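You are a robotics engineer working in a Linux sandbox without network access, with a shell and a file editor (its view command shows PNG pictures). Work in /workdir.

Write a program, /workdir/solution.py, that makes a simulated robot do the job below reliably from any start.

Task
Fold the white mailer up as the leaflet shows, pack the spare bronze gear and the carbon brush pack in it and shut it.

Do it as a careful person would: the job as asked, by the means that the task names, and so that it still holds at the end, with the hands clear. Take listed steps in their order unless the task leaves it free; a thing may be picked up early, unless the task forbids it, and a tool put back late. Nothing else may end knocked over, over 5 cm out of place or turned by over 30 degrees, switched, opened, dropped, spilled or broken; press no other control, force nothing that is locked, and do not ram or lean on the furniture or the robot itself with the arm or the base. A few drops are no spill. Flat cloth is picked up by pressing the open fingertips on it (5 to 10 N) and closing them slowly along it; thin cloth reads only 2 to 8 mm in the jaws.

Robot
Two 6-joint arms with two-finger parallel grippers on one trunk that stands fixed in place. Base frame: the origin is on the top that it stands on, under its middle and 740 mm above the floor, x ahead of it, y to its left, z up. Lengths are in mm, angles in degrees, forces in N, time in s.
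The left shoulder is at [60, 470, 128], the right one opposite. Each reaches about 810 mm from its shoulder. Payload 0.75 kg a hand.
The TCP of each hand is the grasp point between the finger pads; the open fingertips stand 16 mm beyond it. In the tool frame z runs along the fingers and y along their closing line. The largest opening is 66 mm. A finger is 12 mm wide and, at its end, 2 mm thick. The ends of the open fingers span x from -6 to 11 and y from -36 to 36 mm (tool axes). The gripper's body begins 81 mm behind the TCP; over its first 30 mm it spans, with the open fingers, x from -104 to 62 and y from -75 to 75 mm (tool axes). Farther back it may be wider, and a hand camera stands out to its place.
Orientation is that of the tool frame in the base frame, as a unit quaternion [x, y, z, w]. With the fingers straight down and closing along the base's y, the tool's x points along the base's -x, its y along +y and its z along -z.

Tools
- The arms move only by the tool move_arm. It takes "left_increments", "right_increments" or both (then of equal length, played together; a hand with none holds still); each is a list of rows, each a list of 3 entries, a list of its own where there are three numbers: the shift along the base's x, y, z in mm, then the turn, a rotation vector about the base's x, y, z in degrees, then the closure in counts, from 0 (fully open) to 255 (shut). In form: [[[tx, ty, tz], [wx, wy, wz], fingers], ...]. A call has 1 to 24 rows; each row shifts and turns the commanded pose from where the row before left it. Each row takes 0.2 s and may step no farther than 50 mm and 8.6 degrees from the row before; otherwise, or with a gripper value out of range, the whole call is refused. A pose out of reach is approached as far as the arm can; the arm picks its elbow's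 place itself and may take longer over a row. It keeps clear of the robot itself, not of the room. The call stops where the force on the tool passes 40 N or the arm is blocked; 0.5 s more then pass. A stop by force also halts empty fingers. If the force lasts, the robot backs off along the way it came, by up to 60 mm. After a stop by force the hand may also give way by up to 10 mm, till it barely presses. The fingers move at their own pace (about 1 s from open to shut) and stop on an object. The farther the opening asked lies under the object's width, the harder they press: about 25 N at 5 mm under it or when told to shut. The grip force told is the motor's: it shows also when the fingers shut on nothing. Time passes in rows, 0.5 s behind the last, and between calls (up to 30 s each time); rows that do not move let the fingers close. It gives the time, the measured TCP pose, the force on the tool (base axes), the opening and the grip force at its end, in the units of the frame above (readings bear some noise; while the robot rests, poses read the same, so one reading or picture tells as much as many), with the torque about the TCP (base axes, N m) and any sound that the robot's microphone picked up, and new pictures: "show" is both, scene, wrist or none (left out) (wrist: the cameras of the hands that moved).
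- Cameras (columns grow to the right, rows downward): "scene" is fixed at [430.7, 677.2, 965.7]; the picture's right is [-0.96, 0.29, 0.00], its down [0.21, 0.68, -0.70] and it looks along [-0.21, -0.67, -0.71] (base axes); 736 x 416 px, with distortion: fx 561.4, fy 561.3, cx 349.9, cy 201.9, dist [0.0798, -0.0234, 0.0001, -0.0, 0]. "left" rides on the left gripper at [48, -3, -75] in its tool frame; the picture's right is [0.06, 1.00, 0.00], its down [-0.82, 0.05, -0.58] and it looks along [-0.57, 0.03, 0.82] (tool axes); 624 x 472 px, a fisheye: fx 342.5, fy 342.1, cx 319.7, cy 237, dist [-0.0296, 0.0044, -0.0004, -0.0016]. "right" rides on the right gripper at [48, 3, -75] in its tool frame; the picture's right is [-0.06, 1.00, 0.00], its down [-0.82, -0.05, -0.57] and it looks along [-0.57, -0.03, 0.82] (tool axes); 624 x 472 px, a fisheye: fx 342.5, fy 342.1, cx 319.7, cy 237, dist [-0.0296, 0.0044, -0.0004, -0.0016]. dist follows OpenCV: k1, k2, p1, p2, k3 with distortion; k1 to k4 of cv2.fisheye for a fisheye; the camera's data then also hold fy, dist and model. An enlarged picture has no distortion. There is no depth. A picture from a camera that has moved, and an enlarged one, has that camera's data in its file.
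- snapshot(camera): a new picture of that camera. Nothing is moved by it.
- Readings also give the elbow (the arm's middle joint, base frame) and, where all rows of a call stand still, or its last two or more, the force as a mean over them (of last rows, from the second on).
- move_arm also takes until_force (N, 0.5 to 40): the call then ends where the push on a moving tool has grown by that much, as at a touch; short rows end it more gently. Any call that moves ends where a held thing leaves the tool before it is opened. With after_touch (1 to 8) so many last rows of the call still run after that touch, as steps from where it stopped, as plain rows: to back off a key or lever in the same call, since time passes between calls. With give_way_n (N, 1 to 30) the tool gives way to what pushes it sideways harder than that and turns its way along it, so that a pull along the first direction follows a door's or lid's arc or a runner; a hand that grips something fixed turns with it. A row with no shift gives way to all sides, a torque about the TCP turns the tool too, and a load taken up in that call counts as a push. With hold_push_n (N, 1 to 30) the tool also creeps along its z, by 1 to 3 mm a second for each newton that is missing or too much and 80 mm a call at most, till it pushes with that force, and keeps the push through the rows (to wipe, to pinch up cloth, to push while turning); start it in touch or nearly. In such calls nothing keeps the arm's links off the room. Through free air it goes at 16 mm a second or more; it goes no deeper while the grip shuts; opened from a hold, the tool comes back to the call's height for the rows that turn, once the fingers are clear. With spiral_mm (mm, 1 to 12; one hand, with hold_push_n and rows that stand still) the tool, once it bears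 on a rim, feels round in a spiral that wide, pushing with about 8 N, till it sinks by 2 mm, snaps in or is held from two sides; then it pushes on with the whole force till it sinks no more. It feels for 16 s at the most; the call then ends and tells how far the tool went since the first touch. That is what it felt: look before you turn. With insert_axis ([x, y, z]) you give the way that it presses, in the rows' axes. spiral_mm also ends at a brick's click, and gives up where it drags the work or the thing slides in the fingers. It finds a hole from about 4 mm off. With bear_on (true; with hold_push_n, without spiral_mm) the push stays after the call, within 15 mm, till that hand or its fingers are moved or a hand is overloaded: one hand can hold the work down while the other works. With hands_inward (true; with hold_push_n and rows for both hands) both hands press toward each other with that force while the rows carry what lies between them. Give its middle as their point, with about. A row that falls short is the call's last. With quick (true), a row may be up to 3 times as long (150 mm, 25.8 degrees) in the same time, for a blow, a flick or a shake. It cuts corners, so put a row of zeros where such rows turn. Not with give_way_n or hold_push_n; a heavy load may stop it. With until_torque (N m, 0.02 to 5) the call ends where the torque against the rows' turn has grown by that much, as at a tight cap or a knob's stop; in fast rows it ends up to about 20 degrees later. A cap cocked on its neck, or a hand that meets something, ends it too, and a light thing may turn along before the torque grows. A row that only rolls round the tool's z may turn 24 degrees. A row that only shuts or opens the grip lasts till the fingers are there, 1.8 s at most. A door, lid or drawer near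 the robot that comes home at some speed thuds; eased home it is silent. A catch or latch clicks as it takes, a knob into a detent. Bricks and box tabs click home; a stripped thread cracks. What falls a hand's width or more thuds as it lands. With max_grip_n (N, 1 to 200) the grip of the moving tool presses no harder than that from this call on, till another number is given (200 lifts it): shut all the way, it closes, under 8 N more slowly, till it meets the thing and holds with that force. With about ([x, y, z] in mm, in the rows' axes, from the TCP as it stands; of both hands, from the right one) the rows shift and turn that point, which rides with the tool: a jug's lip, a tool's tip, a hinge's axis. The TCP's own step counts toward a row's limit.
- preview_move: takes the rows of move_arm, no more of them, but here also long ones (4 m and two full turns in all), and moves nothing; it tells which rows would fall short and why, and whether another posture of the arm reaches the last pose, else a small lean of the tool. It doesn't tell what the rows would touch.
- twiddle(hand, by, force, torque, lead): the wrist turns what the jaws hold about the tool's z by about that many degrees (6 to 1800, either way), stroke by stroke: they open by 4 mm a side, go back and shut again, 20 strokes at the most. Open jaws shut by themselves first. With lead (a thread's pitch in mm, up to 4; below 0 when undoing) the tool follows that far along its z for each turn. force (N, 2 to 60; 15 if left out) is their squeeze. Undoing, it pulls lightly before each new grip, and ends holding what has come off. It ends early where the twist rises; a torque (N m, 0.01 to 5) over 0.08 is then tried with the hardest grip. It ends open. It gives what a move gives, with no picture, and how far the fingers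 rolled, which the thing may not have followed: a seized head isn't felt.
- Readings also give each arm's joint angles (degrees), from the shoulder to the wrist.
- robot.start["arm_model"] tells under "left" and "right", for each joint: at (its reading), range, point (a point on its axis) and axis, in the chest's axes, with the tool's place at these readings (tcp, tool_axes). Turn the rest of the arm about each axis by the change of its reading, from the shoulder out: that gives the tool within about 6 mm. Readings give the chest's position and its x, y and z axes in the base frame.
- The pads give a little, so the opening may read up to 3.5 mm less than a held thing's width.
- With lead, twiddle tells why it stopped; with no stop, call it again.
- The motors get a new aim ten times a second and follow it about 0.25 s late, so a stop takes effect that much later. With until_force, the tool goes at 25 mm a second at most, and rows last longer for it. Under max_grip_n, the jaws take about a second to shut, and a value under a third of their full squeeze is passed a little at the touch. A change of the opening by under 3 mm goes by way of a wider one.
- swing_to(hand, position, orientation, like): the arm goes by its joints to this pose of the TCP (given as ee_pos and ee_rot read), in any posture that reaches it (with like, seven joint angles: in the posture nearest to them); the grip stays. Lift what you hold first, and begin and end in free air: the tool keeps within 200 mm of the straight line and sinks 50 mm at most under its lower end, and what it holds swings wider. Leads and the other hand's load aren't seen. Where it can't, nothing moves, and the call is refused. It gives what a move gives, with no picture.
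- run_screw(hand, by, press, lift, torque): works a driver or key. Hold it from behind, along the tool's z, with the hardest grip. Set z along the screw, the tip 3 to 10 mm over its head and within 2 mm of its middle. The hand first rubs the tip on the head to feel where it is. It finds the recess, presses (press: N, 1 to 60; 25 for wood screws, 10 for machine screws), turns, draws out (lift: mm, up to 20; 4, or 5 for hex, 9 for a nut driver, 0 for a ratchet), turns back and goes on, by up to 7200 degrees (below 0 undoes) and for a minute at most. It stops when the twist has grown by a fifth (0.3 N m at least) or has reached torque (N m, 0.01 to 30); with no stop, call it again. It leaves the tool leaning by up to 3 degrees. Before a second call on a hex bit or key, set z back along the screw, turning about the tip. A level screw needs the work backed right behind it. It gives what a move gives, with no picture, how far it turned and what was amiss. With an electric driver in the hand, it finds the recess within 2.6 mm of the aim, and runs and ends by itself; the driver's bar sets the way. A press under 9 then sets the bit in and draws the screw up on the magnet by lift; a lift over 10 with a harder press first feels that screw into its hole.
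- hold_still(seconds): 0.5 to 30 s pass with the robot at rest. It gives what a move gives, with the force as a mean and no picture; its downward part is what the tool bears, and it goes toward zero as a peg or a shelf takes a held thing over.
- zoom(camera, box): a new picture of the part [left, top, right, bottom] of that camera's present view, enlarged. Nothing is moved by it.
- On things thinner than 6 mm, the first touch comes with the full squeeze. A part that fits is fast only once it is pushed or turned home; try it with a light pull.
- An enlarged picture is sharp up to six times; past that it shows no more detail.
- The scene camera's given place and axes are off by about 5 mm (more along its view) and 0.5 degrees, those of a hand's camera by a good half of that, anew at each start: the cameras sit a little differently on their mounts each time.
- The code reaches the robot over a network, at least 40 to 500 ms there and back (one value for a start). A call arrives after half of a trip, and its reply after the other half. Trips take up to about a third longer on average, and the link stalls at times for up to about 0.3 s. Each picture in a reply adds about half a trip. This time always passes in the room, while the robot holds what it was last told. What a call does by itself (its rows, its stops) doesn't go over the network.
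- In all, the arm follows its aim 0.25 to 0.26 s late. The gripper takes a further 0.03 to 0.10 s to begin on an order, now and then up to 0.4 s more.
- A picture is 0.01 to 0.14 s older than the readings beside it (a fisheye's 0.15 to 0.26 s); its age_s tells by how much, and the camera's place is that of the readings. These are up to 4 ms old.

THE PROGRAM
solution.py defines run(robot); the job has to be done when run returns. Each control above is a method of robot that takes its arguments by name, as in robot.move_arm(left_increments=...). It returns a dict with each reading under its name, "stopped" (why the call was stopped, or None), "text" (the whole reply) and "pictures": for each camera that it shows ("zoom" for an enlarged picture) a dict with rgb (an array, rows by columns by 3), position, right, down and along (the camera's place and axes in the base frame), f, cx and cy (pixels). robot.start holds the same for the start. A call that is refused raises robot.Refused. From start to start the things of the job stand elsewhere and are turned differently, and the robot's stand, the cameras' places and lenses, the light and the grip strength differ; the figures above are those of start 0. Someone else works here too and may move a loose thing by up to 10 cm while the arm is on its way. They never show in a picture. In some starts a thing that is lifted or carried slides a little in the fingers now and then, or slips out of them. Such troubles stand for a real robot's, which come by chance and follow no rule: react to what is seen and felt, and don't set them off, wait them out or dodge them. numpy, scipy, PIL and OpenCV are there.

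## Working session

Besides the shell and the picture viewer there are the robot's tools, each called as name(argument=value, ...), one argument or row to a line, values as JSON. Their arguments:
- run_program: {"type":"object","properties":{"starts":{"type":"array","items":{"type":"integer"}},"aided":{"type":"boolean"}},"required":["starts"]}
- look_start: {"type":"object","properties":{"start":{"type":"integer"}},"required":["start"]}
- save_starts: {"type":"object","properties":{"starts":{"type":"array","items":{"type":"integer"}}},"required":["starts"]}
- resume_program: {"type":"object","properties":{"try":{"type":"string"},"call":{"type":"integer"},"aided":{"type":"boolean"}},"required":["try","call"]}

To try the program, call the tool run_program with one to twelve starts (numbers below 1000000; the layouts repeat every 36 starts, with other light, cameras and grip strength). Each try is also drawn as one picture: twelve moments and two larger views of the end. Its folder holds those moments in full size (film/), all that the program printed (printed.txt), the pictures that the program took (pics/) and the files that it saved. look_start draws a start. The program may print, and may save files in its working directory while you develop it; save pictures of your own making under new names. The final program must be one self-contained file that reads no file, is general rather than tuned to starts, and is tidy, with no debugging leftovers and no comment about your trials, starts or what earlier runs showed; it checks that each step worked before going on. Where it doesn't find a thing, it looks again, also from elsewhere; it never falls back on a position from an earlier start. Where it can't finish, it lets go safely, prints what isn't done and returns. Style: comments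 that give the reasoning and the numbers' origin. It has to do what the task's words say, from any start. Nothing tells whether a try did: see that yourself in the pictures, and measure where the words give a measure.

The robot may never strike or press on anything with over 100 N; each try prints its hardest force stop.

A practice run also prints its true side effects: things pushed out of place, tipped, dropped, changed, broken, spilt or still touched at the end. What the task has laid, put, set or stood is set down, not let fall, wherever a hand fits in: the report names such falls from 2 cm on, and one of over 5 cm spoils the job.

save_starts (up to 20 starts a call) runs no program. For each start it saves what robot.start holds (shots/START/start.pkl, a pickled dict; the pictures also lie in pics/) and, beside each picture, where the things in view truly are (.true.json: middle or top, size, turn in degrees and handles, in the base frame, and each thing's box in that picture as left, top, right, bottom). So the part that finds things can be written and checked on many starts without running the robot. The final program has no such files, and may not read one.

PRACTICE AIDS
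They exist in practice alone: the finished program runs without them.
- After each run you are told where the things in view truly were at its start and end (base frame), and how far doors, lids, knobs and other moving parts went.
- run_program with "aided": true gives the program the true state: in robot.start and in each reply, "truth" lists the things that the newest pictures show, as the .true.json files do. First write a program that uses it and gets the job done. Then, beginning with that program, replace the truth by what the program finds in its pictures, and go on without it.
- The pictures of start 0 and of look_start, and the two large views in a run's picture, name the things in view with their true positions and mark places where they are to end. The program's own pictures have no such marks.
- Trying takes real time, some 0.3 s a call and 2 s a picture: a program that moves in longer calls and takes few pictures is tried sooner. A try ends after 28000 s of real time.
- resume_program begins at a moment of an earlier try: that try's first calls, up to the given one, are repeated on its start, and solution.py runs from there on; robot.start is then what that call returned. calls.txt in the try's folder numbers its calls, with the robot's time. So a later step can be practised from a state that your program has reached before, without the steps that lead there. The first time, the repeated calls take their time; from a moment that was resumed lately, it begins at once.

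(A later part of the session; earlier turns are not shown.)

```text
truly, at the end (base frame, mm): white mailer middle [209.0, 14.0, 2.0], turned 93.0 degrees; spare bronze gear middle [254.0, -423.0, 8.0], turned 56.0 degrees; white mailer inside top [205.0, 14.0, 3.0], turned 93.0 degrees; carbon brush pack middle [214.0, -303.0, 9.0], turned -50.0 degrees; white mailer left lid wing middle [152.0, -81.0, 106.0], turned to 11.7 degrees (shut 90.0, open 0.0); white mailer right lid wing middle [139.0, 104.0, 106.0], turned to 0.2 degrees (shut 90.0, open 0.0); white mailer left wall top middle [213.0, -66.0, 60.0], turned to 80.1 degrees (shut 90.0, open 0.0); white mailer right inner wall middle [200.0, 190.0, 3.0], turned to 0.0 degrees (shut 90.0, open 0.0); white mailer right front ear middle [235.0, 103.0, 30.0], turned to 69.6 degrees (shut 90.0, open 0.0); white mailer right wall top middle [202.0, 159.0, 3.0], turned to -0.1 degrees (shut 90.0, open 0.0); white mailer left outer wall middle [213.0, -69.0, 31.0], turned to 89.6 degrees (shut 90.0, open 0.0); white mailer left front ear middle [242.0, -64.0, 30.0], turned to 89.4 degrees (shut 90.0, open 0.0); white mailer left inner wall middle [213.0, -62.0, 33.0], turned to 99.1 degrees (shut 90.0, open 0.0); white mailer right back ear middle [172.0, 96.0, 32.0], turned to 81.0 degrees (shut 90.0, open 0.0); white mailer left back ear middle [181.0, -67.0, 32.0], turned to 89.7 degrees (shut 90.0, open 0.0); white mailer right outer wall middle [204.0, 127.0, 2.0], turned to 0.9 degrees (shut 90.0, open 0.0)
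truly, parts that move: white mailer front wall turns from 90 (shut) to 0 (open) degrees: 0 at the start, 0 to 148.1 on the way, 88.2 at the end; white mailer right front ear turns from 90 (shut) to 0 (open) degrees: -0 at the start, -28.3 to 172 on the way, 69.6 at the end; white mailer right outer wall turns from 90 (shut) to 0 (open) degrees: -0 at the start, -1.7 to 1.6 on the way, 0.9 at the end; white mailer left front ear turns from 90 (shut) to 0 (open) degrees: -0 at the start, -28.3 to 172 on the way, 89.4 at the end; white mailer right wall top turns from 90 (shut) to 0 (open) degrees: -0 at the start, -0.7 to 0.8 on the way, -0.1 at the end; white mailer left outer wall turns from 90 (shut) to 0 (open) degrees: -0 at the start, -0.1 to 91 on the way, 89.6 at the end; white mailer back wall turns from 90 (shut) to 0 (open) degrees: -0 at the start, -0 to 145.5 on the way, 80.8 at the end; white mailer right inner wall turns from 90 (shut) to 0 (open) degrees: -0 at the start, -0 to 0.8 on the way, 0 at the end
making room: stopped in row 1 (right hand): the held thing left the tool; the commanded pose is now the measured one
the right side wall: stopped in row 3 (right hand): the force on the tool passed its limit at 40 N (the readings are from after the stop); the commanded pose is now the measured one
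Stopped: the mailer is not to be seen. Not done: roll the side walls over; pack the gear and the brush pack; shut the lid

start 76: the program ran to its end; ended at 571 s after 318 calls; force stops 0; side effects: none; picture: runs/074_start76/film.png
truly, at the start (base frame, mm): white mailer middle [271.0, 137.0, 2.0], turned 95.0 degrees; spare bronze gear middle [151.0, -163.0, 8.0], turned -1.0 degrees; white mailer inside top [267.0, 137.0, 3.0], turned 95.0 degrees; carbon brush pack middle [109.0, -278.0, 9.0], turned -34.0 degrees; white mailer left inner wall middle [285.0, -38.0, 2.0], turned to -0.0 degrees (shut 90.0, open 0.0); white mailer left wall top middle [282.0, -7.0, 2.0], turned to -0.0 degrees (shut 90.0, open 0.0); white mailer back wall middle [193.0, 131.0, 2.0], turned to -0.0 degrees (shut 90.0, open 0.0); white mailer front wall middle [348.0, 143.0, 2.0], turned to 0.0 degrees (shut 90.0, open 0.0); white mailer left outer wall middle [280.0, 25.0, 2.0], turned to -0.0 degrees (shut 90.0, open 0.0); white mailer left back ear middle [203.0, 30.0, 2.0], turned to 0.0 degrees (shut 90.0, open 0.0); white mailer left front ear middle [355.0, 42.0, 2.0], turned to -0.0 degrees (shut 90.0, open 0.0); white mailer right outer wall middle [262.0, 249.0, 2.0], turned to -0.0 degrees (shut 90.0, open 0.0); white mailer right back ear middle [187.0, 232.0, 2.0], turned to 0.0 degrees (shut 90.0, open 0.0); white mailer right front ear middle [339.0, 244.0, 2.0], turned to -0.0 degrees (shut 90.0, open 0.0); white mailer lid middle [117.0, 125.0, 2.0], turned to -0.0 degrees (shut 90.0, open 0.0); white mailer left lid wing middle [124.0, 32.0, 2.0], turned to 0.0 degrees (shut 90.0, open 0.0)
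truly, at the end (base frame, mm): white mailer middle [195.0, 13.0, 2.0], turned 89.0 degrees; spare bronze gear middle [257.0, -337.0, 8.0], turned -41.0 degrees; white mailer inside top [191.0, 13.0, 3.0], turned 89.0 degrees; carbon brush pack middle [109.0, -278.0, 9.0], turned -34.0 degrees; white mailer right inner wall middle [197.0, 190.0, 2.0], turned to 0.3 degrees (shut 90.0, open 0.0); white mailer left inner wall middle [193.0, -163.0, 2.0], turned to 0.3 degrees (shut 90.0, open 0.0); white mailer right wall top middle [196.0, 158.0, 2.0], turned to -0.3 degrees (shut 90.0, open 0.0); white mailer left wall top middle [194.0, -132.0, 2.0], turned to -0.3 degrees (shut 90.0, open 0.0); white mailer right outer wall middle [196.0, 126.0, 2.0], turned to 0.2 degrees (shut 90.0, open 0.0); white mailer left outer wall middle [194.0, -99.0, 2.0], turned to 0.0 degrees (shut 90.0, open 0.0); white mailer right front ear middle [273.0, 114.0, 2.0], turned to 0.0 degrees (shut 90.0, open 0.0); white mailer right back ear middle [120.0, 115.0, 2.0], turned to 0.3 degrees (shut 90.0, open 0.0); white mailer left front ear middle [271.0, -89.0, 2.0], turned to 0.0 degrees (shut 90.0, open 0.0); white mailer left back ear middle [118.0, -87.0, 2.0], turned to 0.4 degrees (shut 90.0, open 0.0); white mailer right lid wing middle [42.0, 108.0, 2.0], turned to 0.1 degrees (shut 90.0, open 0.0); white mailer left lid wing middle [40.0, -78.0, 2.0], turned to -0.0 degrees (shut 90.0, open 0.0)
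truly, parts that move: white mailer left inner wall turns from 90 (shut) to 0 (open) degrees: -0 at the start, -0 to 0.4 on the way, 0.3 at the end; white mailer left wall top turns from 90 (shut) to 0 (open) degrees: -0 at the start, -0.3 to -0 on the way, -0.3 at the end; white mailer back wall turns from 90 (shut) to 0 (open) degrees: -0 at the start, -0 to 0.2 on the way, 0 at the end; white mailer front wall turns from 90 (shut) to 0 (open) degrees: 0 at the start, 0 to 7.8 on the way, 0 at the end; white mailer left outer wall turns from 90 (shut) to 0 (open) degrees: -0 at the start, -0 to 0.7 on the way, 0 at the end; white mailer left back ear turns from 90 (shut) to 0 (open) degrees: 0 at the start, 0 to 0.4 on the way, 0.4 at the end; white mailer left front ear turns from 90 (shut) to 0 (open) degrees: -0 at the start, -0 to -0 on the way, 0 at the end; white mailer right outer wall turns from 90 (shut) to 0 (open) degrees: -0 at the start, -0 to 0.3 on the way, 0.2 at the end
the front wall: a flap could not be lifted off the table
the front wall: a flap could not be lifted off the table
the front wall: a flap could not be lifted off the table
the front wall: a flap could not be lifted off the table
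Stopped: the front wall has not worked. Not done: raise the front and back wall; fold the ears in; roll the side walls over; pack the gear and the brush pack; shut the lid

start 78: the program ran to its end; ended at 817 s after 352 calls; force stops 3, the hardest at 40 N; side effects: none; picture: runs/074_start78/film.png
truly, at the start (base frame, mm): white mailer middle [184.0, 131.0, 2.0], turned 114.0 degrees; spare bronze gear middle [139.0, -175.0, 8.0], turned -70.0 degrees; white mailer inside top [180.0, 130.0, 3.0], turned 114.0 degrees; white mailer left inner wall middle [256.0, -30.0, 2.0], turned to -0.0 degrees (shut 90.0, open 0.0); white mailer left wall top middle [243.0, -1.0, 2.0], turned to -0.0 degrees (shut 90.0, open 0.0); white mailer left outer wall middle [230.0, 29.0, 2.0], turned to -0.0 degrees (shut 90.0, open 0.0); white mailer left front ear middle [295.0, 70.0, 2.0], turned to -0.0 degrees (shut 90.0, open 0.0); white mailer front wall middle [255.0, 163.0, 2.0], turned to 0.0 degrees (shut 90.0, open 0.0); white mailer left back ear middle [155.0, 8.0, 2.0], turned to 0.0 degrees (shut 90.0, open 0.0); white mailer right front ear middle [213.0, 255.0, 2.0], turned to -0.0 degrees (shut 90.0, open 0.0); white mailer right outer wall middle [138.0, 234.0, 2.0], turned to -0.0 degrees (shut 90.0, open 0.0); white mailer left lid wing middle [81.0, -16.0, 2.0], turned to 0.0 degrees (shut 90.0, open 0.0); white mailer right wall top middle [125.0, 264.0, 2.0], turned to -0.0 degrees (shut 90.0, open 0.0); white mailer right inner wall middle [112.0, 292.0, 2.0], turned to -0.0 degrees (shut 90.0, open 0.0); white mailer back wall middle [112.0, 100.0, 2.0], turned to -0.0 degrees (shut 90.0, open 0.0); white mailer right back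 ear middle [73.0, 193.0, 2.0], turned to 0.0 degrees (shut 90.0, open 0.0)
truly, at the end (base frame, mm): white mailer middle [230.0, 83.0, 2.0], turned 94.0 degrees; spare bronze gear middle [244.0, -335.0, 8.0], turned -110.0 degrees; white mailer inside top [226.0, 83.0, 3.0], turned 94.0 degrees; carbon brush pack middle [160.0, -321.0, 9.0], turned 50.0 degrees; white mailer left lid wing middle [174.0, -13.0, 106.0], turned to 10.6 degrees (shut 90.0, open 0.0); white mailer left wall top middle [235.0, 3.0, 60.0], turned to 74.5 degrees (shut 90.0, open 0.0); white mailer right lid wing middle [159.0, 172.0, 106.0], turned to 0.2 degrees (shut 90.0, open 0.0); white mailer left outer wall middle [235.0, 0.0, 31.0], turned to 89.9 degrees (shut 90.0, open 0.0); white mailer left front ear middle [268.0, 5.0, 32.0], turned to 89.5 degrees (shut 90.0, open 0.0); white mailer left inner wall middle [235.0, 7.0, 33.0], turned to 104.6 degrees (shut 90.0, open 0.0); white mailer left back ear middle [203.0, 1.0, 32.0], turned to 89.5 degrees (shut 90.0, open 0.0); white mailer tuck flap middle [153.0, 78.0, 177.0], turned to 0.2 degrees (shut 90.0, open 0.0); white mailer lid middle [164.0, 79.0, 106.0], turned to 0.0 degrees (shut 90.0, open 0.0); white mailer right front ear middle [258.0, 167.0, 32.0], turned to 84.8 degrees (shut 90.0, open 0.0); white mailer right back ear middle [190.0, 170.0, 32.0], turned to 63.2 degrees (shut 90.0, open 0.0); white mailer right inner wall middle [219.0, 259.0, 3.0], turned to 0.0 degrees (shut 90.0, open 0.0)
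truly, parts that move: white mailer left inner wall turns from 90 (shut) to 0 (open) degrees: -0 at the start, -62 to 109.4 on the way, 104.6 at the end; white mailer left wall top turns from 90 (shut) to 0 (open) degrees: -0 at the start, -0.2 to 122.1 on the way, 74.5 at the end; white mailer left outer wall turns from 90 (shut) to 0 (open) degrees: -0 at the start, -1 to 91.2 on the way, 89.9 at the end; white mailer left front ear turns from 90 (shut) to 0 (open) degrees: -0 at the start, -25.4 to 172 on the way, 89.5 at the end; white mailer front wall turns from 90 (shut) to 0 (open) degrees: 0 at the start, 0 to 146.7 on the way, 81 at the end; white mailer left back ear turns from 90 (shut) to 0 (open) degrees: 0 at the start, -15.5 to 169.8 on the way, 89.5 at the end; white mailer right front ear turns from 90 (shut) to 0 (open) degrees: -0 at the start, -25.4 to 172 on the way, 84.8 at the end; white mailer right outer wall turns from 90 (shut) to 0 (open) degrees: -0 at the start, -0.1 to 2.1 on the way, 0.4 at the end
the right side wall: stopped in row 3 (right hand): the force on the tool passed its limit at 40 N (the readings are from after the stop); the commanded pose is now the measured one
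the right side wall: stopped in row 2 (right hand): the force on the tool passed its limit at 40 N (the readings are from after the stop); the commanded pose is now the measured one
the right side wall: stopped in row 3 (right hand): the force on the tool passed its limit at 40 N (the readings are from after the stop); the commanded pose is now the measured one
the right side wall: a side wall's tab has not clicked into its slot
Stopped: the right side wall has not worked. Not done: roll the side walls over; pack the gear and the brush pack; shut the lid

start 79: the program ran to its end; ended at 421 s after 224 calls; force stops 0; side effects: none; picture: runs/074_start79/film.png
truly, at the start (base frame, mm): white mailer middle [178.0, 26.0, 2.0], turned 103.0 degrees; spare bronze gear middle [100.0, -226.0, 8.0], turned 54.0 degrees; white mailer inside top [174.0, 25.0, 3.0], turned 103.0 degrees; carbon brush pack middle [-4.0, -201.0, 9.0], turned -104.0 degrees; white mailer left inner wall middle [218.0, -146.0, 2.0], turned to -0.0 degrees (shut 90.0, open 0.0); white mailer right front ear middle [230.0, 142.0, 2.0], turned to -0.0 degrees (shut 90.0, open 0.0); white mailer left wall top middle [211.0, -115.0, 2.0], turned to -0.0 degrees (shut 90.0, open 0.0); white mailer right inner wall middle [138.0, 198.0, 2.0], turned to -0.0 degrees (shut 90.0, open 0.0); white mailer right wall top middle [145.0, 167.0, 2.0], turned to -0.0 degrees (shut 90.0, open 0.0); white mailer left outer wall middle [204.0, -84.0, 2.0], turned to -0.0 degrees (shut 90.0, open 0.0)
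truly, at the end (base frame, mm): white mailer middle [608.0, 156.0, -660.0], turned 60.0 degrees; spare bronze gear middle [253.0, -331.0, 8.0], turned -6.0 degrees; white mailer inside top [612.0, 154.0, -659.0], turned 60.0 degrees; carbon brush pack middle [170.0, -314.0, 9.0], turned -39.0 degrees
truly, parts that move: white mailer left inner wall turns from 90 (shut) to 0 (open) degrees: -0 at the start, -0 to 0.2 on the way, 0.1 at the end; white mailer right front ear turns from 90 (shut) to 0 (open) degrees: -0 at the start, -28.4 to -0 on the way, -18.6 at the end; white mailer left wall top turns from 90 (shut) to 0 (open) degrees: -0 at the start, -0.2 to 0.3 on the way, 0.3 at the end; white mailer right inner wall turns from 90 (shut) to 0 (open) degrees: -0 at the start, -0 to 2.7 on the way, 0 at the end; white mailer right wall top turns from 90 (shut) to 0 (open) degrees: -0 at the start, -0.2 to 1.9 on the way, -0 at the end; white mailer left outer wall turns from 90 (shut) to 0 (open) degrees: -0 at the start, -0 to 1.8 on the way, 0.7 at the end; white mailer right outer wall turns from 90 (shut) to 0 (open) degrees: -0 at the start, -6.4 to 0.5 on the way, 0 at the end; white mailer left back ear turns from 90 (shut) to 0 (open) degrees: 0 at the start, -2.2 to 0.1 on the way, -1.4 at the end
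the front wall: a flap could not be lifted off the table
Stopped: the mailer is not to be seen. Not done: raise the front and back wall; fold the ears in; roll the side walls over; pack the gear and the brush pack; shut the lid

start 82: the program ran to its end; ended at 892 s after 471 calls; force stops 2, the hardest at 40 N; side effects: none; picture: runs/074_start82/film.png
truly, at the start (base frame, mm): white mailer middle [224.0, 83.0, 2.0], turned 127.0 degrees; spare bronze gear middle [228.0, -277.0, 8.0], turned -133.0 degrees; white mailer inside top [220.0, 81.0, 3.0], turned 127.0 degrees; carbon brush pack middle [33.0, -241.0, 9.0], turned 81.0 degrees; white mailer left front ear middle [346.0, 49.0, 2.0], turned to -0.0 degrees (shut 90.0, open 0.0); white mailer front wall middle [286.0, 130.0, 2.0], turned to 0.0 degrees (shut 90.0, open 0.0); white mailer left outer wall middle [291.0, -7.0, 2.0], turned to -0.0 degrees (shut 90.0, open 0.0); white mailer left wall top middle [311.0, -32.0, 2.0], turned to -0.0 degrees (shut 90.0, open 0.0); white mailer left inner wall middle [330.0, -57.0, 2.0], turned to -0.0 degrees (shut 90.0, open 0.0); white mailer left back ear middle [224.0, -44.0, 2.0], turned to 0.0 degrees (shut 90.0, open 0.0); white mailer right front ear middle [224.0, 210.0, 2.0], turned to -0.0 degrees (shut 90.0, open 0.0); white mailer back wall middle [161.0, 36.0, 2.0], turned to -0.0 degrees (shut 90.0, open 0.0); white mailer right outer wall middle [156.0, 173.0, 2.0], turned to -0.0 degrees (shut 90.0, open 0.0); white mailer right wall top middle [136.0, 199.0, 2.0], turned to -0.0 degrees (shut 90.0, open 0.0); white mailer right back ear middle [102.0, 118.0, 2.0], turned to 0.0 degrees (shut 90.0, open 0.0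); white mailer left lid wing middle [157.0, -84.0, 2.0], turned to 0.0 degrees (shut 90.0, open 0.0)
truly, at the end (base frame, mm): white mailer middle [219.0, -30.0, 2.0], turned 84.0 degrees; spare bronze gear middle [228.0, -277.0, 8.0], turned -133.0 degrees; white mailer inside top [215.0, -30.0, 3.0], turned 84.0 degrees; carbon brush pack middle [261.0, -425.0, 9.0], turned 12.0 degrees; white mailer left lid wing middle [156.0, -117.0, 107.0], turned to 12.1 degrees (shut 90.0, open 0.0); white mailer left wall top middle [210.0, -110.0, 59.0], turned to 94.3 degrees (shut 90.0, open 0.0); white mailer right inner wall middle [234.0, 105.0, 58.0], turned to 1.5 degrees (shut 90.0, open 0.0); white mailer left outer wall middle [210.0, -114.0, 31.0], turned to 89.5 degrees (shut 90.0, open 0.0); white mailer left inner wall middle [211.0, -106.0, 31.0], turned to 84.9 degrees (shut 90.0, open 0.0); white mailer right lid wing middle [171.0, 68.0, 107.0], turned to 0.2 degrees (shut 90.0, open 0.0); white mailer tuck flap middle [155.0, -24.0, 179.0], turned to 0.2 degrees (shut 90.0, open 0.0); white mailer left back ear middle [180.0, -107.0, 31.0], turned to 89.4 degrees (shut 90.0, open 0.0); white mailer right wall top middle [234.0, 106.0, 26.0], turned to 68.4 degrees (shut 90.0, open 0.0); white mailer lid middle [161.0, -24.0, 107.0], turned to 0.1 degrees (shut 90.0, open 0.0); white mailer front wall middle [270.0, -36.0, 30.0], turned to 84.9 degrees (shut 90.0, open 0.0); white mailer right outer wall middle [231.0, 79.0, 12.0], turned to 21.4 degrees (shut 90.0, open 0.0)
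truly, parts that move: white mailer left front ear turns from 90 (shut) to 0 (open) degrees: -0 at the start, -28.5 to 172 on the way, 89.4 at the end; white mailer front wall turns from 90 (shut) to 0 (open) degrees: 0 at the start, 0 to 148.1 on the way, 84.9 at the end; white mailer left outer wall turns from 90 (shut) to 0 (open) degrees: -0 at the start, -0.1 to 93.4 on the way, 89.5 at the end; white mailer left wall top turns from 90 (shut) to 0 (open) degrees: -0 at the start, -0.2 to 136.4 on the way, 94.3 at the end; white mailer left inner wall turns from 90 (shut) to 0 (open) degrees: -0 at the start, -44.7 to 104.3 on the way, 84.9 at the end; white mailer left back ear turns from 90 (shut) to 0 (open) degrees: 0 at the start, -16.1 to 168.4 on the way, 89.4 at the end; white mailer right front ear turns from 90 (shut) to 0 (open) degrees: -0 at the start, -28.5 to 172 on the way, 73.5 at the end; white mailer back wall turns from 90 (shut) to 0 (open) degrees: -0 at the start, -0 to 145.6 on the way, 85 at the end
the front wall: a flap could not be lifted off the table
the front wall: a flap could not be lifted off the table
the right side wall: stopped in row 3 (right hand): the force on the tool passed its limit at 40 N (the readings are from after the stop); the commanded pose is now the measured one
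the left side wall: stopped in row 2 (left hand): the force on the tool passed its limit at 40 N (the readings are from after the stop); the commanded pose is now the measured one
Stopped: the mailer is not to be seen. Not done: roll the side walls over; pack the gear and the brush pack; shut the lid

start 83: the program ran to its end; ended at 1282 s after 594 calls; force stops 1, the hardest at 40 N; side effects: none; picture: runs/074_start83/film.png
truly, at the start (base frame, mm): white mailer middle [214.0, 117.0, 2.0], turned 123.0 degrees; spare bronze gear middle [170.0, -243.0, 8.0], turned -128.0 degrees; white mailer inside top [210.0, 115.0, 3.0], turned 123.0 degrees; carbon brush pack middle [113.0, -161.0, 9.0], turned -25.0 degrees; white mailer left front ear middle [333.0, 74.0, 2.0], turned to -0.0 degrees (shut 90.0, open 0.0); white mailer front wall middle [278.0, 159.0, 2.0], turned to 0.0 degrees (shut 90.0, open 0.0); white mailer left outer wall middle [275.0, 23.0, 2.0], turned to -0.0 degrees (shut 90.0, open 0.0); white mailer left wall top middle [293.0, -4.0, 2.0], turned to -0.0 degrees (shut 90.0, open 0.0); white mailer left inner wall middle [310.0, -31.0, 2.0], turned to -0.0 degrees (shut 90.0, open 0.0); white mailer left back ear middle [205.0, -10.0, 2.0], turned to 0.0 degrees (shut 90.0, open 0.0); white mailer right front ear middle [222.0, 243.0, 2.0], turned to -0.0 degrees (shut 90.0, open 0.0); white mailer back wall middle [148.0, 74.0, 2.0], turned to -0.0 degrees (shut 90.0, open 0.0); white mailer right outer wall middle [152.0, 211.0, 2.0], turned to -0.0 degrees (shut 90.0, open 0.0); white mailer right wall top middle [134.0, 238.0, 2.0], turned to -0.0 degrees (shut 90.0, open 0.0); white mailer right back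 ear middle [94.0, 160.0, 2.0], turned to 0.0 degrees (shut 90.0, open 0.0); white mailer left lid wing middle [135.0, -45.0, 2.0], turned to 0.0 degrees (shut 90.0, open 0.0)
truly, at the end (base frame, mm): white mailer middle [211.0, -1.0, 2.0], turned 89.0 degrees; spare bronze gear middle [246.0, -338.0, 8.0], turned -166.0 degrees; white mailer inside top [207.0, -1.0, 3.0], turned 89.0 degrees; carbon brush pack middle [163.0, -321.0, 9.0], turned -130.0 degrees; white mailer left lid wing middle [157.0, -93.0, 107.0], turned to 12.4 degrees (shut 90.0, open 0.0); white mailer left wall top middle [210.0, -81.0, 59.0], turned to 95.3 degrees (shut 90.0, open 0.0); white mailer left front ear middle [240.0, -81.0, 31.0], turned to 89.4 degrees (shut 90.0, open 0.0); white mailer left outer wall middle [210.0, -84.0, 31.0], turned to 89.5 degrees (shut 90.0, open 0.0); white mailer right lid wing middle [155.0, 93.0, 107.0], turned to 0.1 degrees (shut 90.0, open 0.0); white mailer left inner wall middle [210.0, -77.0, 31.0], turned to 83.9 degrees (shut 90.0, open 0.0); white mailer left back ear middle [180.0, -81.0, 31.0], turned to 89.4 degrees (shut 90.0, open 0.0); white mailer tuck flap middle [148.0, 0.0, 179.0], turned to 0.2 degrees (shut 90.0, open 0.0); white mailer lid middle [154.0, 0.0, 107.0], turned to -0.0 degrees (shut 90.0, open 0.0); white mailer right front ear middle [243.0, 84.0, 31.0], turned to 74.7 degrees (shut 90.0, open 0.0); white mailer front wall middle [263.0, -2.0, 30.0], turned to 85.3 degrees (shut 90.0, open 0.0); white mailer right back ear middle [182.0, 84.0, 31.0], turned to 77.8 degrees (shut 90.0, open 0.0)
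truly, parts that move: white mailer left front ear turns from 90 (shut) to 0 (open) degrees: -0 at the start, -30.2 to 172 on the way, 89.4 at the end; white mailer front wall turns from 90 (shut) to 0 (open) degrees: 0 at the start, 0 to 148.8 on the way, 85.3 at the end; white mailer left outer wall turns from 90 (shut) to 0 (open) degrees: -0 at the start, -0.1 to 90.7 on the way, 89.5 at the end; white mailer left wall top turns from 90 (shut) to 0 (open) degrees: -0 at the start, -0.3 to 139.9 on the way, 95.3 at the end; white mailer left inner wall turns from 90 (shut) to 0 (open) degrees: -0 at the start, -41.1 to 102.8 on the way, 83.9 at the end; white mailer left back ear turns from 90 (shut) to 0 (open) degrees: 0 at the start, -16.9 to 170.5 on the way, 89.4 at the end; white mailer right front ear turns from 90 (shut) to 0 (open) degrees: -0 at the start, -30.2 to 172 on the way, 74.7 at the end; white mailer back wall turns from 90 (shut) to 0 (open) degrees: -0 at the start, -0 to 145.7 on the way, 85.3 at the end
the front wall: a flap could not be lifted off the table
the right side wall: stopped in row 3 (right hand): the force on the tool passed its limit at 40 N (the readings are from after the stop); the commanded pose is now the measured one
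the left side wall: a flap could not be lifted off the table
the left side wall: a flap could not be lifted off the table
the left side wall: a flap could not be lifted off the table
the left side wall: a flap could not be lifted off the table
Stopped: the left side wall has not worked. Not done: roll the side walls over; pack the gear and the brush pack; shut the lid

start 86: the program ran to its end; ended at 645 s after 311 calls; force stops 0; side effects: spares box on the floor; picture: runs/074_start86/film.png
truly, at the start (base frame, mm): white mailer middle [162.0, 7.0, 2.0], turned 62.0 degrees; spare bronze gear middle [83.0, -320.0, 8.0], turned -109.0 degrees; white mailer inside top [158.0, 9.0, 3.0], turned 62.0 degrees; carbon brush pack middle [230.0, -427.0, 9.0], turned -132.0 degrees; white mailer front wall middle [231.0, -29.0, 2.0], turned to 0.0 degrees (shut 90.0, open 0.0); white mailer right front ear middle [277.0, 61.0, 2.0], turned to -0.0 degrees (shut 90.0, open 0.0); white mailer right outer wall middle [214.0, 107.0, 2.0], turned to -0.0 degrees (shut 90.0, open 0.0); white mailer left front ear middle [182.0, -118.0, 2.0], turned to -0.0 degrees (shut 90.0, open 0.0); white mailer right wall top middle [229.0, 135.0, 2.0], turned to -0.0 degrees (shut 90.0, open 0.0); white mailer right inner wall middle [244.0, 163.0, 2.0], turned to -0.0 degrees (shut 90.0, open 0.0); white mailer left outer wall middle [109.0, -92.0, 2.0], turned to -0.0 degrees (shut 90.0, open 0.0); white mailer back wall middle [93.0, 44.0, 2.0], turned to -0.0 degrees (shut 90.0, open 0.0); white mailer right back ear middle [141.0, 132.0, 2.0], turned to 0.0 degrees (shut 90.0, open 0.0); white mailer left wall top middle [94.0, -121.0, 2.0], turned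 to -0.0 degrees (shut 90.0, open 0.0); white mailer left back ear middle [47.0, -47.0, 2.0], turned to 0.0 degrees (shut 90.0, open 0.0); white mailer left inner wall middle [80.0, -149.0, 2.0], turned to -0.0 degrees (shut 90.0, open 0.0)
truly, at the end (base frame, mm): white mailer middle [382.0, -72.0, -695.0], turned 97.0 degrees; spare bronze gear middle [83.0, -320.0, 8.0], turned -109.0 degrees; carbon brush pack middle [230.0, -427.0, 9.0], turned -132.0 degrees
truly, parts that move: white mailer front wall turns from 90 (shut) to 0 (open) degrees: 0 at the start, 0 to 146.8 on the way, 77.1 at the end; white mailer right front ear turns from 90 (shut) to 0 (open) degrees: -0 at the start, -25.8 to 0.2 on the way, -15.7 at the end; white mailer right outer wall turns from 90 (shut) to 0 (open) degrees: -0 at the start, -3 to 0.5 on the way, -0 at the end; white mailer left front ear turns from 90 (shut) to 0 (open) degrees: -0 at the start, -25.8 to -0 on the way, -15.7 at the end; white mailer right wall top turns from 90 (shut) to 0 (open) degrees: -0 at the start, -0.3 to 0.7 on the way, -0 at the end; white mailer right inner wall turns from 90 (shut) to 0 (open) degrees: -0 at the start, -0 to 1.5 on the way, 0 at the end; white mailer left outer wall turns from 90 (shut) to 0 (open) degrees: -0 at the start, -0.1 to 0.9 on the way, 0.6 at the end; white mailer back wall turns from 90 (shut) to 0 (open) degrees: -0 at the start, -0 to 44.9 on the way, 33.5 at the end
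the front wall: a flap could not be lifted off the table
the front wall: a flap could not be lifted off the table
Stopped: the mailer is not to be seen. Not done: raise the front and back wall; fold the ears in; roll the side walls over; pack the gear and the brush pack; shut the lid

start 87: the program ran to its end; ended at 1351 s after 588 calls; force stops 1, the hardest at 40 N; side effects: none; picture: runs/074_start87/film.png
truly, at the start (base frame, mm): white mailer middle [223.0, 96.0, 2.0], turned 64.0 degrees; spare bronze gear middle [172.0, -201.0, 8.0], turned 98.0 degrees; white mailer inside top [219.0, 97.0, 3.0], turned 64.0 degrees; carbon brush pack middle [18.0, -252.0, 9.0], turned 0.0 degrees; white mailer front wall middle [292.0, 61.0, 2.0], turned to 0.0 degrees (shut 90.0, open 0.0); white mailer right front ear middle [336.0, 153.0, 2.0], turned to -0.0 degrees (shut 90.0, open 0.0); white mailer left front ear middle [247.0, -29.0, 2.0], turned to -0.0 degrees (shut 90.0, open 0.0); white mailer right outer wall middle [272.0, 197.0, 2.0], turned to -0.0 degrees (shut 90.0, open 0.0); white mailer left outer wall middle [173.0, -5.0, 2.0], turned to -0.0 degrees (shut 90.0, open 0.0); white mailer right wall top middle [287.0, 226.0, 2.0], turned to -0.0 degrees (shut 90.0, open 0.0); white mailer left wall top middle [159.0, -34.0, 2.0], turned to -0.0 degrees (shut 90.0, open 0.0); white mailer back wall middle [153.0, 130.0, 2.0], turned to -0.0 degrees (shut 90.0, open 0.0); white mailer right inner wall middle [300.0, 254.0, 2.0], turned to -0.0 degrees (shut 90.0, open 0.0); white mailer left inner wall middle [145.0, -63.0, 2.0], turned to -0.0 degrees (shut 90.0, open 0.0); white mailer right back ear middle [199.0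, 220.0, 2.0], turned to 0.0 degrees (shut 90.0, open 0.0); white mailer left back ear middle [109.0, 39.0, 2.0], turned to 0.0 degrees (shut 90.0, open 0.0)
truly, at the end (base frame, mm): white mailer middle [207.0, -6.0, 2.0], turned 89.0 degrees; spare bronze gear middle [241.0, -336.0, 8.0], turned 58.0 degrees; white mailer inside top [203.0, -6.0, 3.0], turned 89.0 degrees; carbon brush pack middle [158.0, -322.0, 9.0], turned 51.0 degrees; white mailer left lid wing middle [152.0, -98.0, 107.0], turned to 9.4 degrees (shut 90.0, open 0.0); white mailer left wall top middle [206.0, -86.0, 59.0], turned to 95.3 degrees (shut 90.0, open 0.0); white mailer left outer wall middle [206.0, -89.0, 31.0], turned to 89.5 degrees (shut 90.0, open 0.0); white mailer left front ear middle [236.0, -86.0, 31.0], turned to 89.4 degrees (shut 90.0, open 0.0); white mailer left inner wall middle [206.0, -82.0, 31.0], turned to 83.9 degrees (shut 90.0, open 0.0); white mailer right lid wing middle [151.0, 88.0, 107.0], turned to 0.1 degrees (shut 90.0, open 0.0); white mailer left back ear middle [176.0, -85.0, 31.0], turned to 89.4 degrees (shut 90.0, open 0.0); white mailer tuck flap middle [139.0, -5.0, 178.0], turned to -9.9 degrees (shut 90.0, open 0.0); white mailer lid middle [150.0, -5.0, 107.0], turned to -0.0 degrees (shut 90.0, open 0.0); white mailer right front ear middle [240.0, 80.0, 31.0], turned to 72.0 degrees (shut 90.0, open 0.0); white mailer front wall middle [259.0, -6.0, 30.0], turned to 85.3 degrees (shut 90.0, open 0.0); white mailer right inner wall middle [210.0, 171.0, 2.0], turned to -0.0 degrees (shut 90.0, open 0.0)
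truly, parts that move: white mailer front wall turns from 90 (shut) to 0 (open) degrees: 0 at the start, 0 to 148.1 on the way, 85.3 at the end; white mailer right front ear turns from 90 (shut) to 0 (open) degrees: -0 at the start, -28.2 to 172 on the way, 72 at the end; white mailer left front ear turns from 90 (shut) to 0 (open) degrees: -0 at the start, -28.2 to 172 on the way, 89.4 at the end; white mailer right outer wall turns from 90 (shut) to 0 (open) degrees: -0 at the start, -0.7 to 1.6 on the way, 0.3 at the end; white mailer left outer wall turns from 90 (shut) to 0 (open) degrees: -0 at the start, -0.1 to 94.8 on the way, 89.5 at the end; white mailer right wall top turns from 90 (shut) to 0 (open) degrees: -0 at the start, -0.7 to 0.9 on the way, 0.5 at the end; white mailer left wall top turns from 90 (shut) to 0 (open) degrees: -0 at the start, -0.2 to 150.5 on the way, 95.3 at the end; white mailer back wall turns from 90 (shut) to 0 (open) degrees: -0 at the start, -0 to 146.3 on the way, 85.3 at the end
the front wall: a flap could not be lifted off the table
the right side wall: stopped in row 3 (right hand): the force on the tool passed its limit at 40 N (the readings are from after the stop); the commanded pose is now the measured one
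the left side wall: a flap could not be lifted off the table
the left side wall: a flap could not be lifted off the table
the left side wall: a flap could not be lifted off the table
the left side wall: a flap could not be lifted off the table
Stopped: the left side wall has not worked. Not done: roll the side walls over; pack the gear and the brush pack; shut the lid
```

```bash
cd /workdir; awk '/checkpoint F/{f=1} f' runs/074_start73/log.txt | cut -c1-150 | head -34; echo; awk '/checkpoint F/{f=1} f' runs/074_start78/log.txt | cut -c1-150 | head -16
```

```text
== checkpoint F call 60 95s M(190,4) y90 
#62 104s/236 R[-41.4 -79.8  37.3] e[ 0.6  0.3 -1.2] F[-10   5  -1] L[15.1 35.3 29.8] e[ 0.1  2.3 -0.2] F[9 2 3] | 
#63 105s/238 L[14.8 33.5 18.5] e[-0.2  0.5  0.5] F[-1 -2  5] q[  29   17 -131] | 
#64 107s/241 L[17.  31.3  3.6] e[ 2.  -1.7  0.6] F[-5 -3 18] q[  34   15 -138] | 
#65 108s/243 R[-41.9 -82.   21.7] e[ 0.1  0.4 -0.9] F[ 2 -1  5] | 
   doubt front [0, 0, 15, 30, 45, 60] [  0  -4  -2 -59 -72 -97]
#67 match right 189/195 ok (187.7,2.4) y89.4 sd[1.1 1.1]  | 
#68 112s/257 R[-41.8 -76.8  18.2] e[0.2 0.5 1.7] F[15 -9 -3] | 
#69 114s/261 R[-42.3 -77.6   8.3] e[-0.3 -0.3  1.2] F[-1 -1  8] | M(190,5,2) y90 t0
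#70 115s/264 R[-43.1 -74.8   8.6] e[-1.1 -4.4  1.3] F[ 15 -11  -4] | 
#71 118s/270 R[-28.5 -42.6  18.7] e[14.6 32.2  3.5] F[ 5 -1 -7] | M(189,4,2) y90 t0
#72 120s/275 R[-38.1 -17.3  53.8] e[ 3.9 27.6 -4.6] F[15 -7 -2] | M(189,5,2) y90 t0
#73 122s/280 R[-42.6 -83.8  21.2] e[-0.6 -1.4 -1.3] F[1 0 4] | 
   doubt front [0, 0, 15, 30, 45, 60] [  0  -4  -2  -2 -71 -96]
#75 match right 187/192 ok (187.5,2.0) y89.2 sd[1.1 1. ]  | 
#76 126s/290 R[-41.7 -78.3  16.9] e[ 0.3 -0.   0.6] F[ 3 -2  3] | 
#77 128s/294 R[-42.  -77.9   8.7] e[-0.   0.4  1.7] F[-2 -1  8] | 
#78 129s/298 R[-42.7 -74.4   9. ] e[-0.7 -4.1  1.2] F[ 14 -11  -4] | 
#79 132s/303 R[-42.3 -73.4  16.2] e[0.4 1.  0.5] F[ -1 -10  -8] | front=7
#80 134s/309 R[-38.6 -16.   54.6] e[ 3.4 28.8 -4.2] F[15 -8 -2] | M(187,4,2) y89 t0 front=-0
#81 136s/314 R[-43.2 -81.7  21.9] e[-1.2  0.6 -0.6] F[ 2 -2  3] | 
   doubt front [0, 0, 15, 30, 45, 60] [   0   -4   -5   -5   -8 -106]
#83 match right 193/197 ok (185.4,1.7) y88.1 sd[1.1 1. ]  | 
#84 140s/327 R[-41.4 -76.8  18.9] e[ 0.6 -0.5  2.1] F[ 15 -10  -2] | 
#85 142s/330 R[-43.6 -76.4   8.6] e[-1.6 -0.1  1.5] F[ 3 -3 14] | 
#86 143s/333 R[-43.6 -74.    9. ] e[-1.6 -3.7  1.5] F[ 15 -11  -3] | 
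#87 146s/338 R[-28.6 -39.3  18.7] e[15.  34.8  3.2] F[ 3  0 -6] | M(187,4,2) y88 t0
#88 149s/344 R[-38.2 -16.4  53.2] e[ 3.8 28.4 -5.4] F[15 -7 -2] | 
#89 150s/347 R[-43.  -82.4  20.7] e[-1.  -0.  -1.9] F[1 0 4] | 
   doubt front [0, 0, 15, 30, 45, 60] [  0  -4  -4  -4  -4 -93]
#91 match right 188/192 ok (184.7,1.7) y87.8 sd[1.1 1. ]  | 
#92 154s/358 R[-42.  -79.3  16.6] e[-0. -0. -0.] F[ 6 -5  2] | 
#93 156s/361 R[-41.2 -77.9   9.3] e[0.8 1.4 2.2] F[ 6 -4 10] | 
#94 157s/364 R[-42.3 -74.5   9.4] e[-0.3 -4.2  1.2] F[ 16 -10  -4] | 

== checkpoint F call 71 111s M(188,15) y91 
#73 120s/253 R[-39.5 -78.4  34.9] e[ 2.5  1.8 -3.6] F[-9  7  0] L[15.4 33.7 29.1] e[ 0.4  0.7 -0.9] F[9 2 3] | 
#74 121s/255 L[14.1 34.3 18.1] e[-0.9  1.3  0.1] F[-3  0  5] q[  32   15 -133] | 
#75 123s/258 L[17.  32.6  2.5] e[ 2.  -0.4 -0.5] F[-1 -2 17] q[  37   13 -139] | 
#76 124s/260 R[-43.6 -83.8  20.3] e[-1.6 -1.5 -2.3] F[ 0 -1  4] | 
   doubt front [0, 0, 15, 30, 45, 60] [ -4  -3  -2   0   0 -96]
#78 match right 193/197 ok (190.3,13.9) y91.0 sd[1.1 1. ]  | 
#79 128s/271 R[-42. -75.  15.] e[-0.   2.3 -1.6] F[ 2 -1  5] | 
#80 130s/274 R[-43.5 -77.4   8.2] e[-1.5 -0.   1.2] F[-9  5  2] | 
#81 131s/276 R[-41.6 -71.   11.3] e[ 0.4 -0.7  4.1] F[15 -9 -3] | 
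#82 133s/280 R[-25.5 -38.5  21.9] e[16.1 32.5  6.7] F[ 3 -2 -6] | 
#83 136s/286 R[-36.3 -18.3  56.7] e[ 5.7 26.6 -1.5] F[ 9 -5 -4] | 
#84 138s/288 R[-41.6 -85.5  25.8] e[ 0.4 -3.1  3.2] F[ 1 -1  3] | 
   doubt front [0, 0, 15, 30, 45, 60] [  0  -4  -4  -4  -2 -95]
#86 match right 192/196 ok (190.6,13.6) y90.9 sd[1.1 1. ]  | 
#87 142s/298 R[-41.5 -77.3  15.8] e[ 0.5  1.  -0.4] F[13 -9 -2] | 
```

```bash
cd /workdir; python3 dev/sum.py 074 | sed 's/<<[0-9]* NOTE the front wall a flap could not be lifted off the table>>/FX/g; s/\[front_wal c[0-9]* \]//g; s/stopped in row//g; s/: the force on the tool passed[^>]*//g' | cut -c1-1100; awk '/checkpoint right_side_wall/{n++} n>=2' runs/074_start83/log.txt | cut -c1-170 | head -30
```

```text
074_start73 [making_ro c44 ] FX  FX  FX  FX  <<304 Trouble the front wall has not worked>>
074_start74 [making_ro c63 ] FX  FX  [front_wal c240 front=77 fe-=-17 fe+=-17] [back_wall c309 back=80 be-=-7 w-=11 be+=-7] [right_ear c334 back=69 front=68 be-=86 fe-=89] [left_ears c351 front=60 be+=83 fe+=89] h385 click@388 B396 B396 B397 B397 B397 B397 B397 <<397 Trouble the mailer is not to be seen>>
074_start75 h36 h37 [making_ro c48 ] [making_ro c68 ] [front_wal c119 front=78 fe-=-20 fe+=-20] [back_wall c180 back=146 be-=-7 w-=12 be+=-7] [right_ear c205 back=69 front=71 be-=86 fe-=89] [left_ears c230 front=60 be+=86 fe+=89] STOP264:40 STOP265:40 B275 [right_sid c276 front=70 fe-=101 i-=-12 o-=49 t-=75 fe+=80] click@287 B295 B295 B296 B296 B296 B296 B296 <<296 Trouble the mailer is not to be seen>>
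074_start76 [making_ro c44 ] FX  FX  FX  FX  <<312 Trouble the front wall has not worked>>
074_start78 [making_ro c63 ] [front_wal c122 front=77 fe-=-13 fe+=-13] [back_wall c191 back=145 be-=-7 w-=11 be+=-7] [right_ear c216 back=70 front=63 be-=87 fe-=89] [left_ears c233 front=54 be+=82 fe+=89] STOP267:40 STOP268:40 B278 [right_sid c279 back=79 front=77 i-=-22 o-=45 t-=64 be+=74 fe+=80] STOP286:40 STOP287:40 [right_sid c298 o-=50 t-=57 be+=68 fe+=89] STOP306:40 STOP307:40 B317 B317 B318 [right_sid c319 o-=44 t-=65] h328 h328 <<335 NOTE the right side wall a side wall's tab has not clicked into its slot>> [right_sid c346 i-=105 o-=90 t-=74 be+=63] <<346 Trouble the right side wall has not worked>>
074_start79 [making_ro c63 ] FX  [front_wal c165 front=78 fe-=-19 fe+=-19] B207 thud@208 B217 B217 B218 B218 B218 <<218 Trouble the mailer is not to be seen>>
074_start82 [making_ro c51 ] FX  FX  [front_wal c260 front=76 fe-=-15 fe+=-15] [back_wall c313 back=146 be-=-7 w-=12 be+=-7] [right_ear c338 back=70 front=66 be-=85 fe-=89] [left_ears c355 front=56 be+=83 fe+=89] STOP389:40 STOP390:40 [right_sid c401 back=77 front=65 be-=96 fe-=98 i-=-13 o-=50 t-=74 fe+=74] click@413 [right_sid c422 front=91 be-=90 fe-=89 i-=99 o-=90 t-=80 be+=64 fe+=69] STOP453:40 STOP454:40 B464 B464 <<464 Trouble the mailer is not to be seen>>
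074_start83 [making_ro c56 ] FX  [front_wal c190 front=78 fe-=-24 fe+=-24] [back_wall c251 back=146 be-=-8 w-=13 be+=-8] [right_ear c276 back=70 front=73 be-=88 fe-=90] [left_ears c293 front=61 be+=83 fe+=90] STOP327:40 STOP328:40 [right_sid c339 front=68 be-=97 fe-=101 i-=-12 o-=46 t-=79 be+=78 fe+=80] h347 click@351 B359 [right_sid c360 back=82 front=81 be-=89 fe-=89 i-=98 o-=90 fe+=75] <<406 NOTE the left side wall a flap could not be lifted off the table>> [left_side c417 i-=84 t-=95] <<463 NOTE the left side wall a flap could not be lifted off the table>> [left_side c474 ] <<520 NOTE the left side wall a flap could not be lifted off the table>> [left_side c531 ] <<577 NOTE the left side wall a flap could not be lifted off the table>> [left_side c588 ] <<588 Trouble the left side wall has not worked>>
074_start86 B3 [making_ro c43 ] FX  FX  [front_wal c244 front=78 fe-=-16 fe+=-16] thud, th@291 B294 B304 B304 B305 B305 B305 <<305 Trouble the mailer is not to be seen>>
074_start87 [making_ro c63 ] FX  [front_wal c189 front=79 fe-=-23 fe+=-23] [back_wall c242 back=146 be-=-10 w-=13 be+=-10 flap=-10] [right_ear c267 back=72 be-=88 fe-=90] [left_ears c284 front=61 be+=86 fe+=91] STOP320:40 STOP321:40 [right_sid c332 back=66 be-=100 fe-=101 i-=-16 o-=53 t-=85 fe+=74] h340 click@345 B353 [right_sid c354 back=83 front=81 be-=89 fe-=90 i-=98 o-=90] <<400 NOTE the left side wall a flap could not be lifted off the table>> [left_side c411 i-=84 t-=95] <<457 NOTE the left side wall a flap could not be lifted off the table>> B467 [left_side c468 ] <<514 NOTE the left side wall a flap could not be lifted off the table>> [left_side c525 ] <<571 NOTE the left side wall a flap could not be lifted off the table>> B581 [left_side c582 ] <<582 Trouble the left side wall has not worked>>
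== checkpoint right_side_wall call 360 747s M(225,16) y93 back=82 front=81 be-=89 fe-=89 i-=98 w-=13 o-=90 t-=82 be+=78 fe+=75
#361 753s/1497 L[164.  -26.3  95.5] e[-11.1  -6.3  26.9] F[ 8  5 -4] | 
#362 757s/1501 R[-56.1   5.7  77.9] e[ 0.1  2.2 -1.7] F[-7  6  3] w44.9 | 
#363 759s/1504 R[-58.8   2.   60.8] e[-2.7 -1.5 -3.8] F[ 0  2 25] w45.2 | t-=84 i-=95
#364 760s/1506 L[167.4 -30.   49.8] e[-11.4  -5.   27.3] F[-1  0  4] | front=82 t-=86 i-=93
   doubt inner+ [0, 0, 15, 30, 45, 60] [  0  -4  -4  -8 -36 -34]
#366 match left 100/116 ok (226.4,16.1) y92.9 sd[1.  0.9] front=82~0 back=83~0 fe+=81~0 be+=79~0 fe-=90~0 be-=90~0 o-=93~2 t-=81~5 i-=93~4 w-=13~1 | M(225,16,2) y93 t1 t-
#367 764s/1515 L[162.5 -30.4  43.1] e[-11.3  -5.4  26.6] F[7 4 1] | M(225,16,2) y94 t1 i-=90
#368 765s/1518 L[162.5 -29.5  34.6] e[-11.3  -4.5  27.5] F[-1 -1  5] | M(225,15,2) y94 t1 front=83 t-=89
#369 767s/1520 L[156.  -29.6  36.3] e[-10.8  -4.6  26.2] F[8 5 0] | i-=89
#370 769s/1525 L[154.5 -30.3  44.8] e[-11.8  -5.3  26.8] F[ 0  0 -8] | t-=91
#371 772s/1531 L[108.3 -28.3  91.2] e[-10.5  -3.3  23.3] F[ 8  5 -3] | i-=88 back=84
#372 775s/1536 L[168.  -29.8  50.1] e[-10.8  -4.8  27.5] F[-1 -1  5] | t-=92
   doubt inner+ [0, 0, 15, 30, 45, 60] [  0  -3  -4 -17 -38 -36]
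#374 match left 97/113 ok (225.8,15.5) y93.0 sd[1.  0.9] front=82~0 back=83~0 fe+=81~0 be+=79~0 fe-=90~0 be-=90~0 o-=94~2 t-=81~5 i-=93~4 w-=13~1 | front=84 i-=87
#375 778s/1545 L[164.  -30.3  45.3] e[-10.8  -5.3  26.3] F[7 5 0] | M(225,15,2) y94 t0 t-=93
#376 780s/1548 L[163.2 -29.9  34.7] e[-11.7  -4.9  27.7] F[-1 -1  5] | i-=86
#377 781s/1551 L[155.9 -30.7  35.9] e[-10.9  -5.7  25.8] F[7 5 0] | M(225,15,2) y94 t1
#378 783s/1556 L[154.7 -30.8  44.4] e[-11.7  -5.8  26.4] F[-1 -1 -8] | t-=94 i-=85 back=85
#379 787s/1563 L[108.8 -28.3  90.7] e[-10.   -3.3  22.9] F[ 9  4 -3] | M(224,15,2) y94 t1 front=85
#380 789s/1568 L[167.7 -28.7  49.2] e[-11.2  -3.7  26.7] F[-1 -2  6] | M(224,15,2) y94 t0
   doubt inner+ [0, 0, 15, 30, 45, 60] [  0  -3  -6 -12 -28 -25]
#382 match left 79/104 ok (224.6,14.8) y92.7 sd[1.  0.9] front=82~0 back=83~0 fe+=80~0 be+=79~0 fe-=90~0 be-=90~0 o-=94~2 t-=81~5 i-=93~4 w-=13~1 | t-=95
#383 793s/1579 L[162.  -30.1  45.7] e[-10.8  -5.1  26.6] F[7 3 0] | 
#384 795s/1582 L[160.9 -29.2  34. ] e[-11.9  -4.2  26.9] F[-2 -1  5] | 
#385 796s/1584 L[155.9 -30.6  36.9] e[-10.9  -5.6  26.8] F[ 9  5 -1] | 
#386 798s/1588 L[154.9 -30.8  44.5] e[-11.4  -5.8  26.5] F[-1 -1 -9] | 
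#387 802s/1595 L[109.1 -28.3  90.8] e[-9.7 -3.3 23. ] F[ 9  4 -3] | i-=84
#388 804s/1600 L[168.3 -30.   50.4] e[-10.6  -5.   27.9] F[ 0 -2  6] | 
   doubt inner+ [0, 0, 15, 30, 45, 60] [  0  -8  -5 -14 -30 -22]
```

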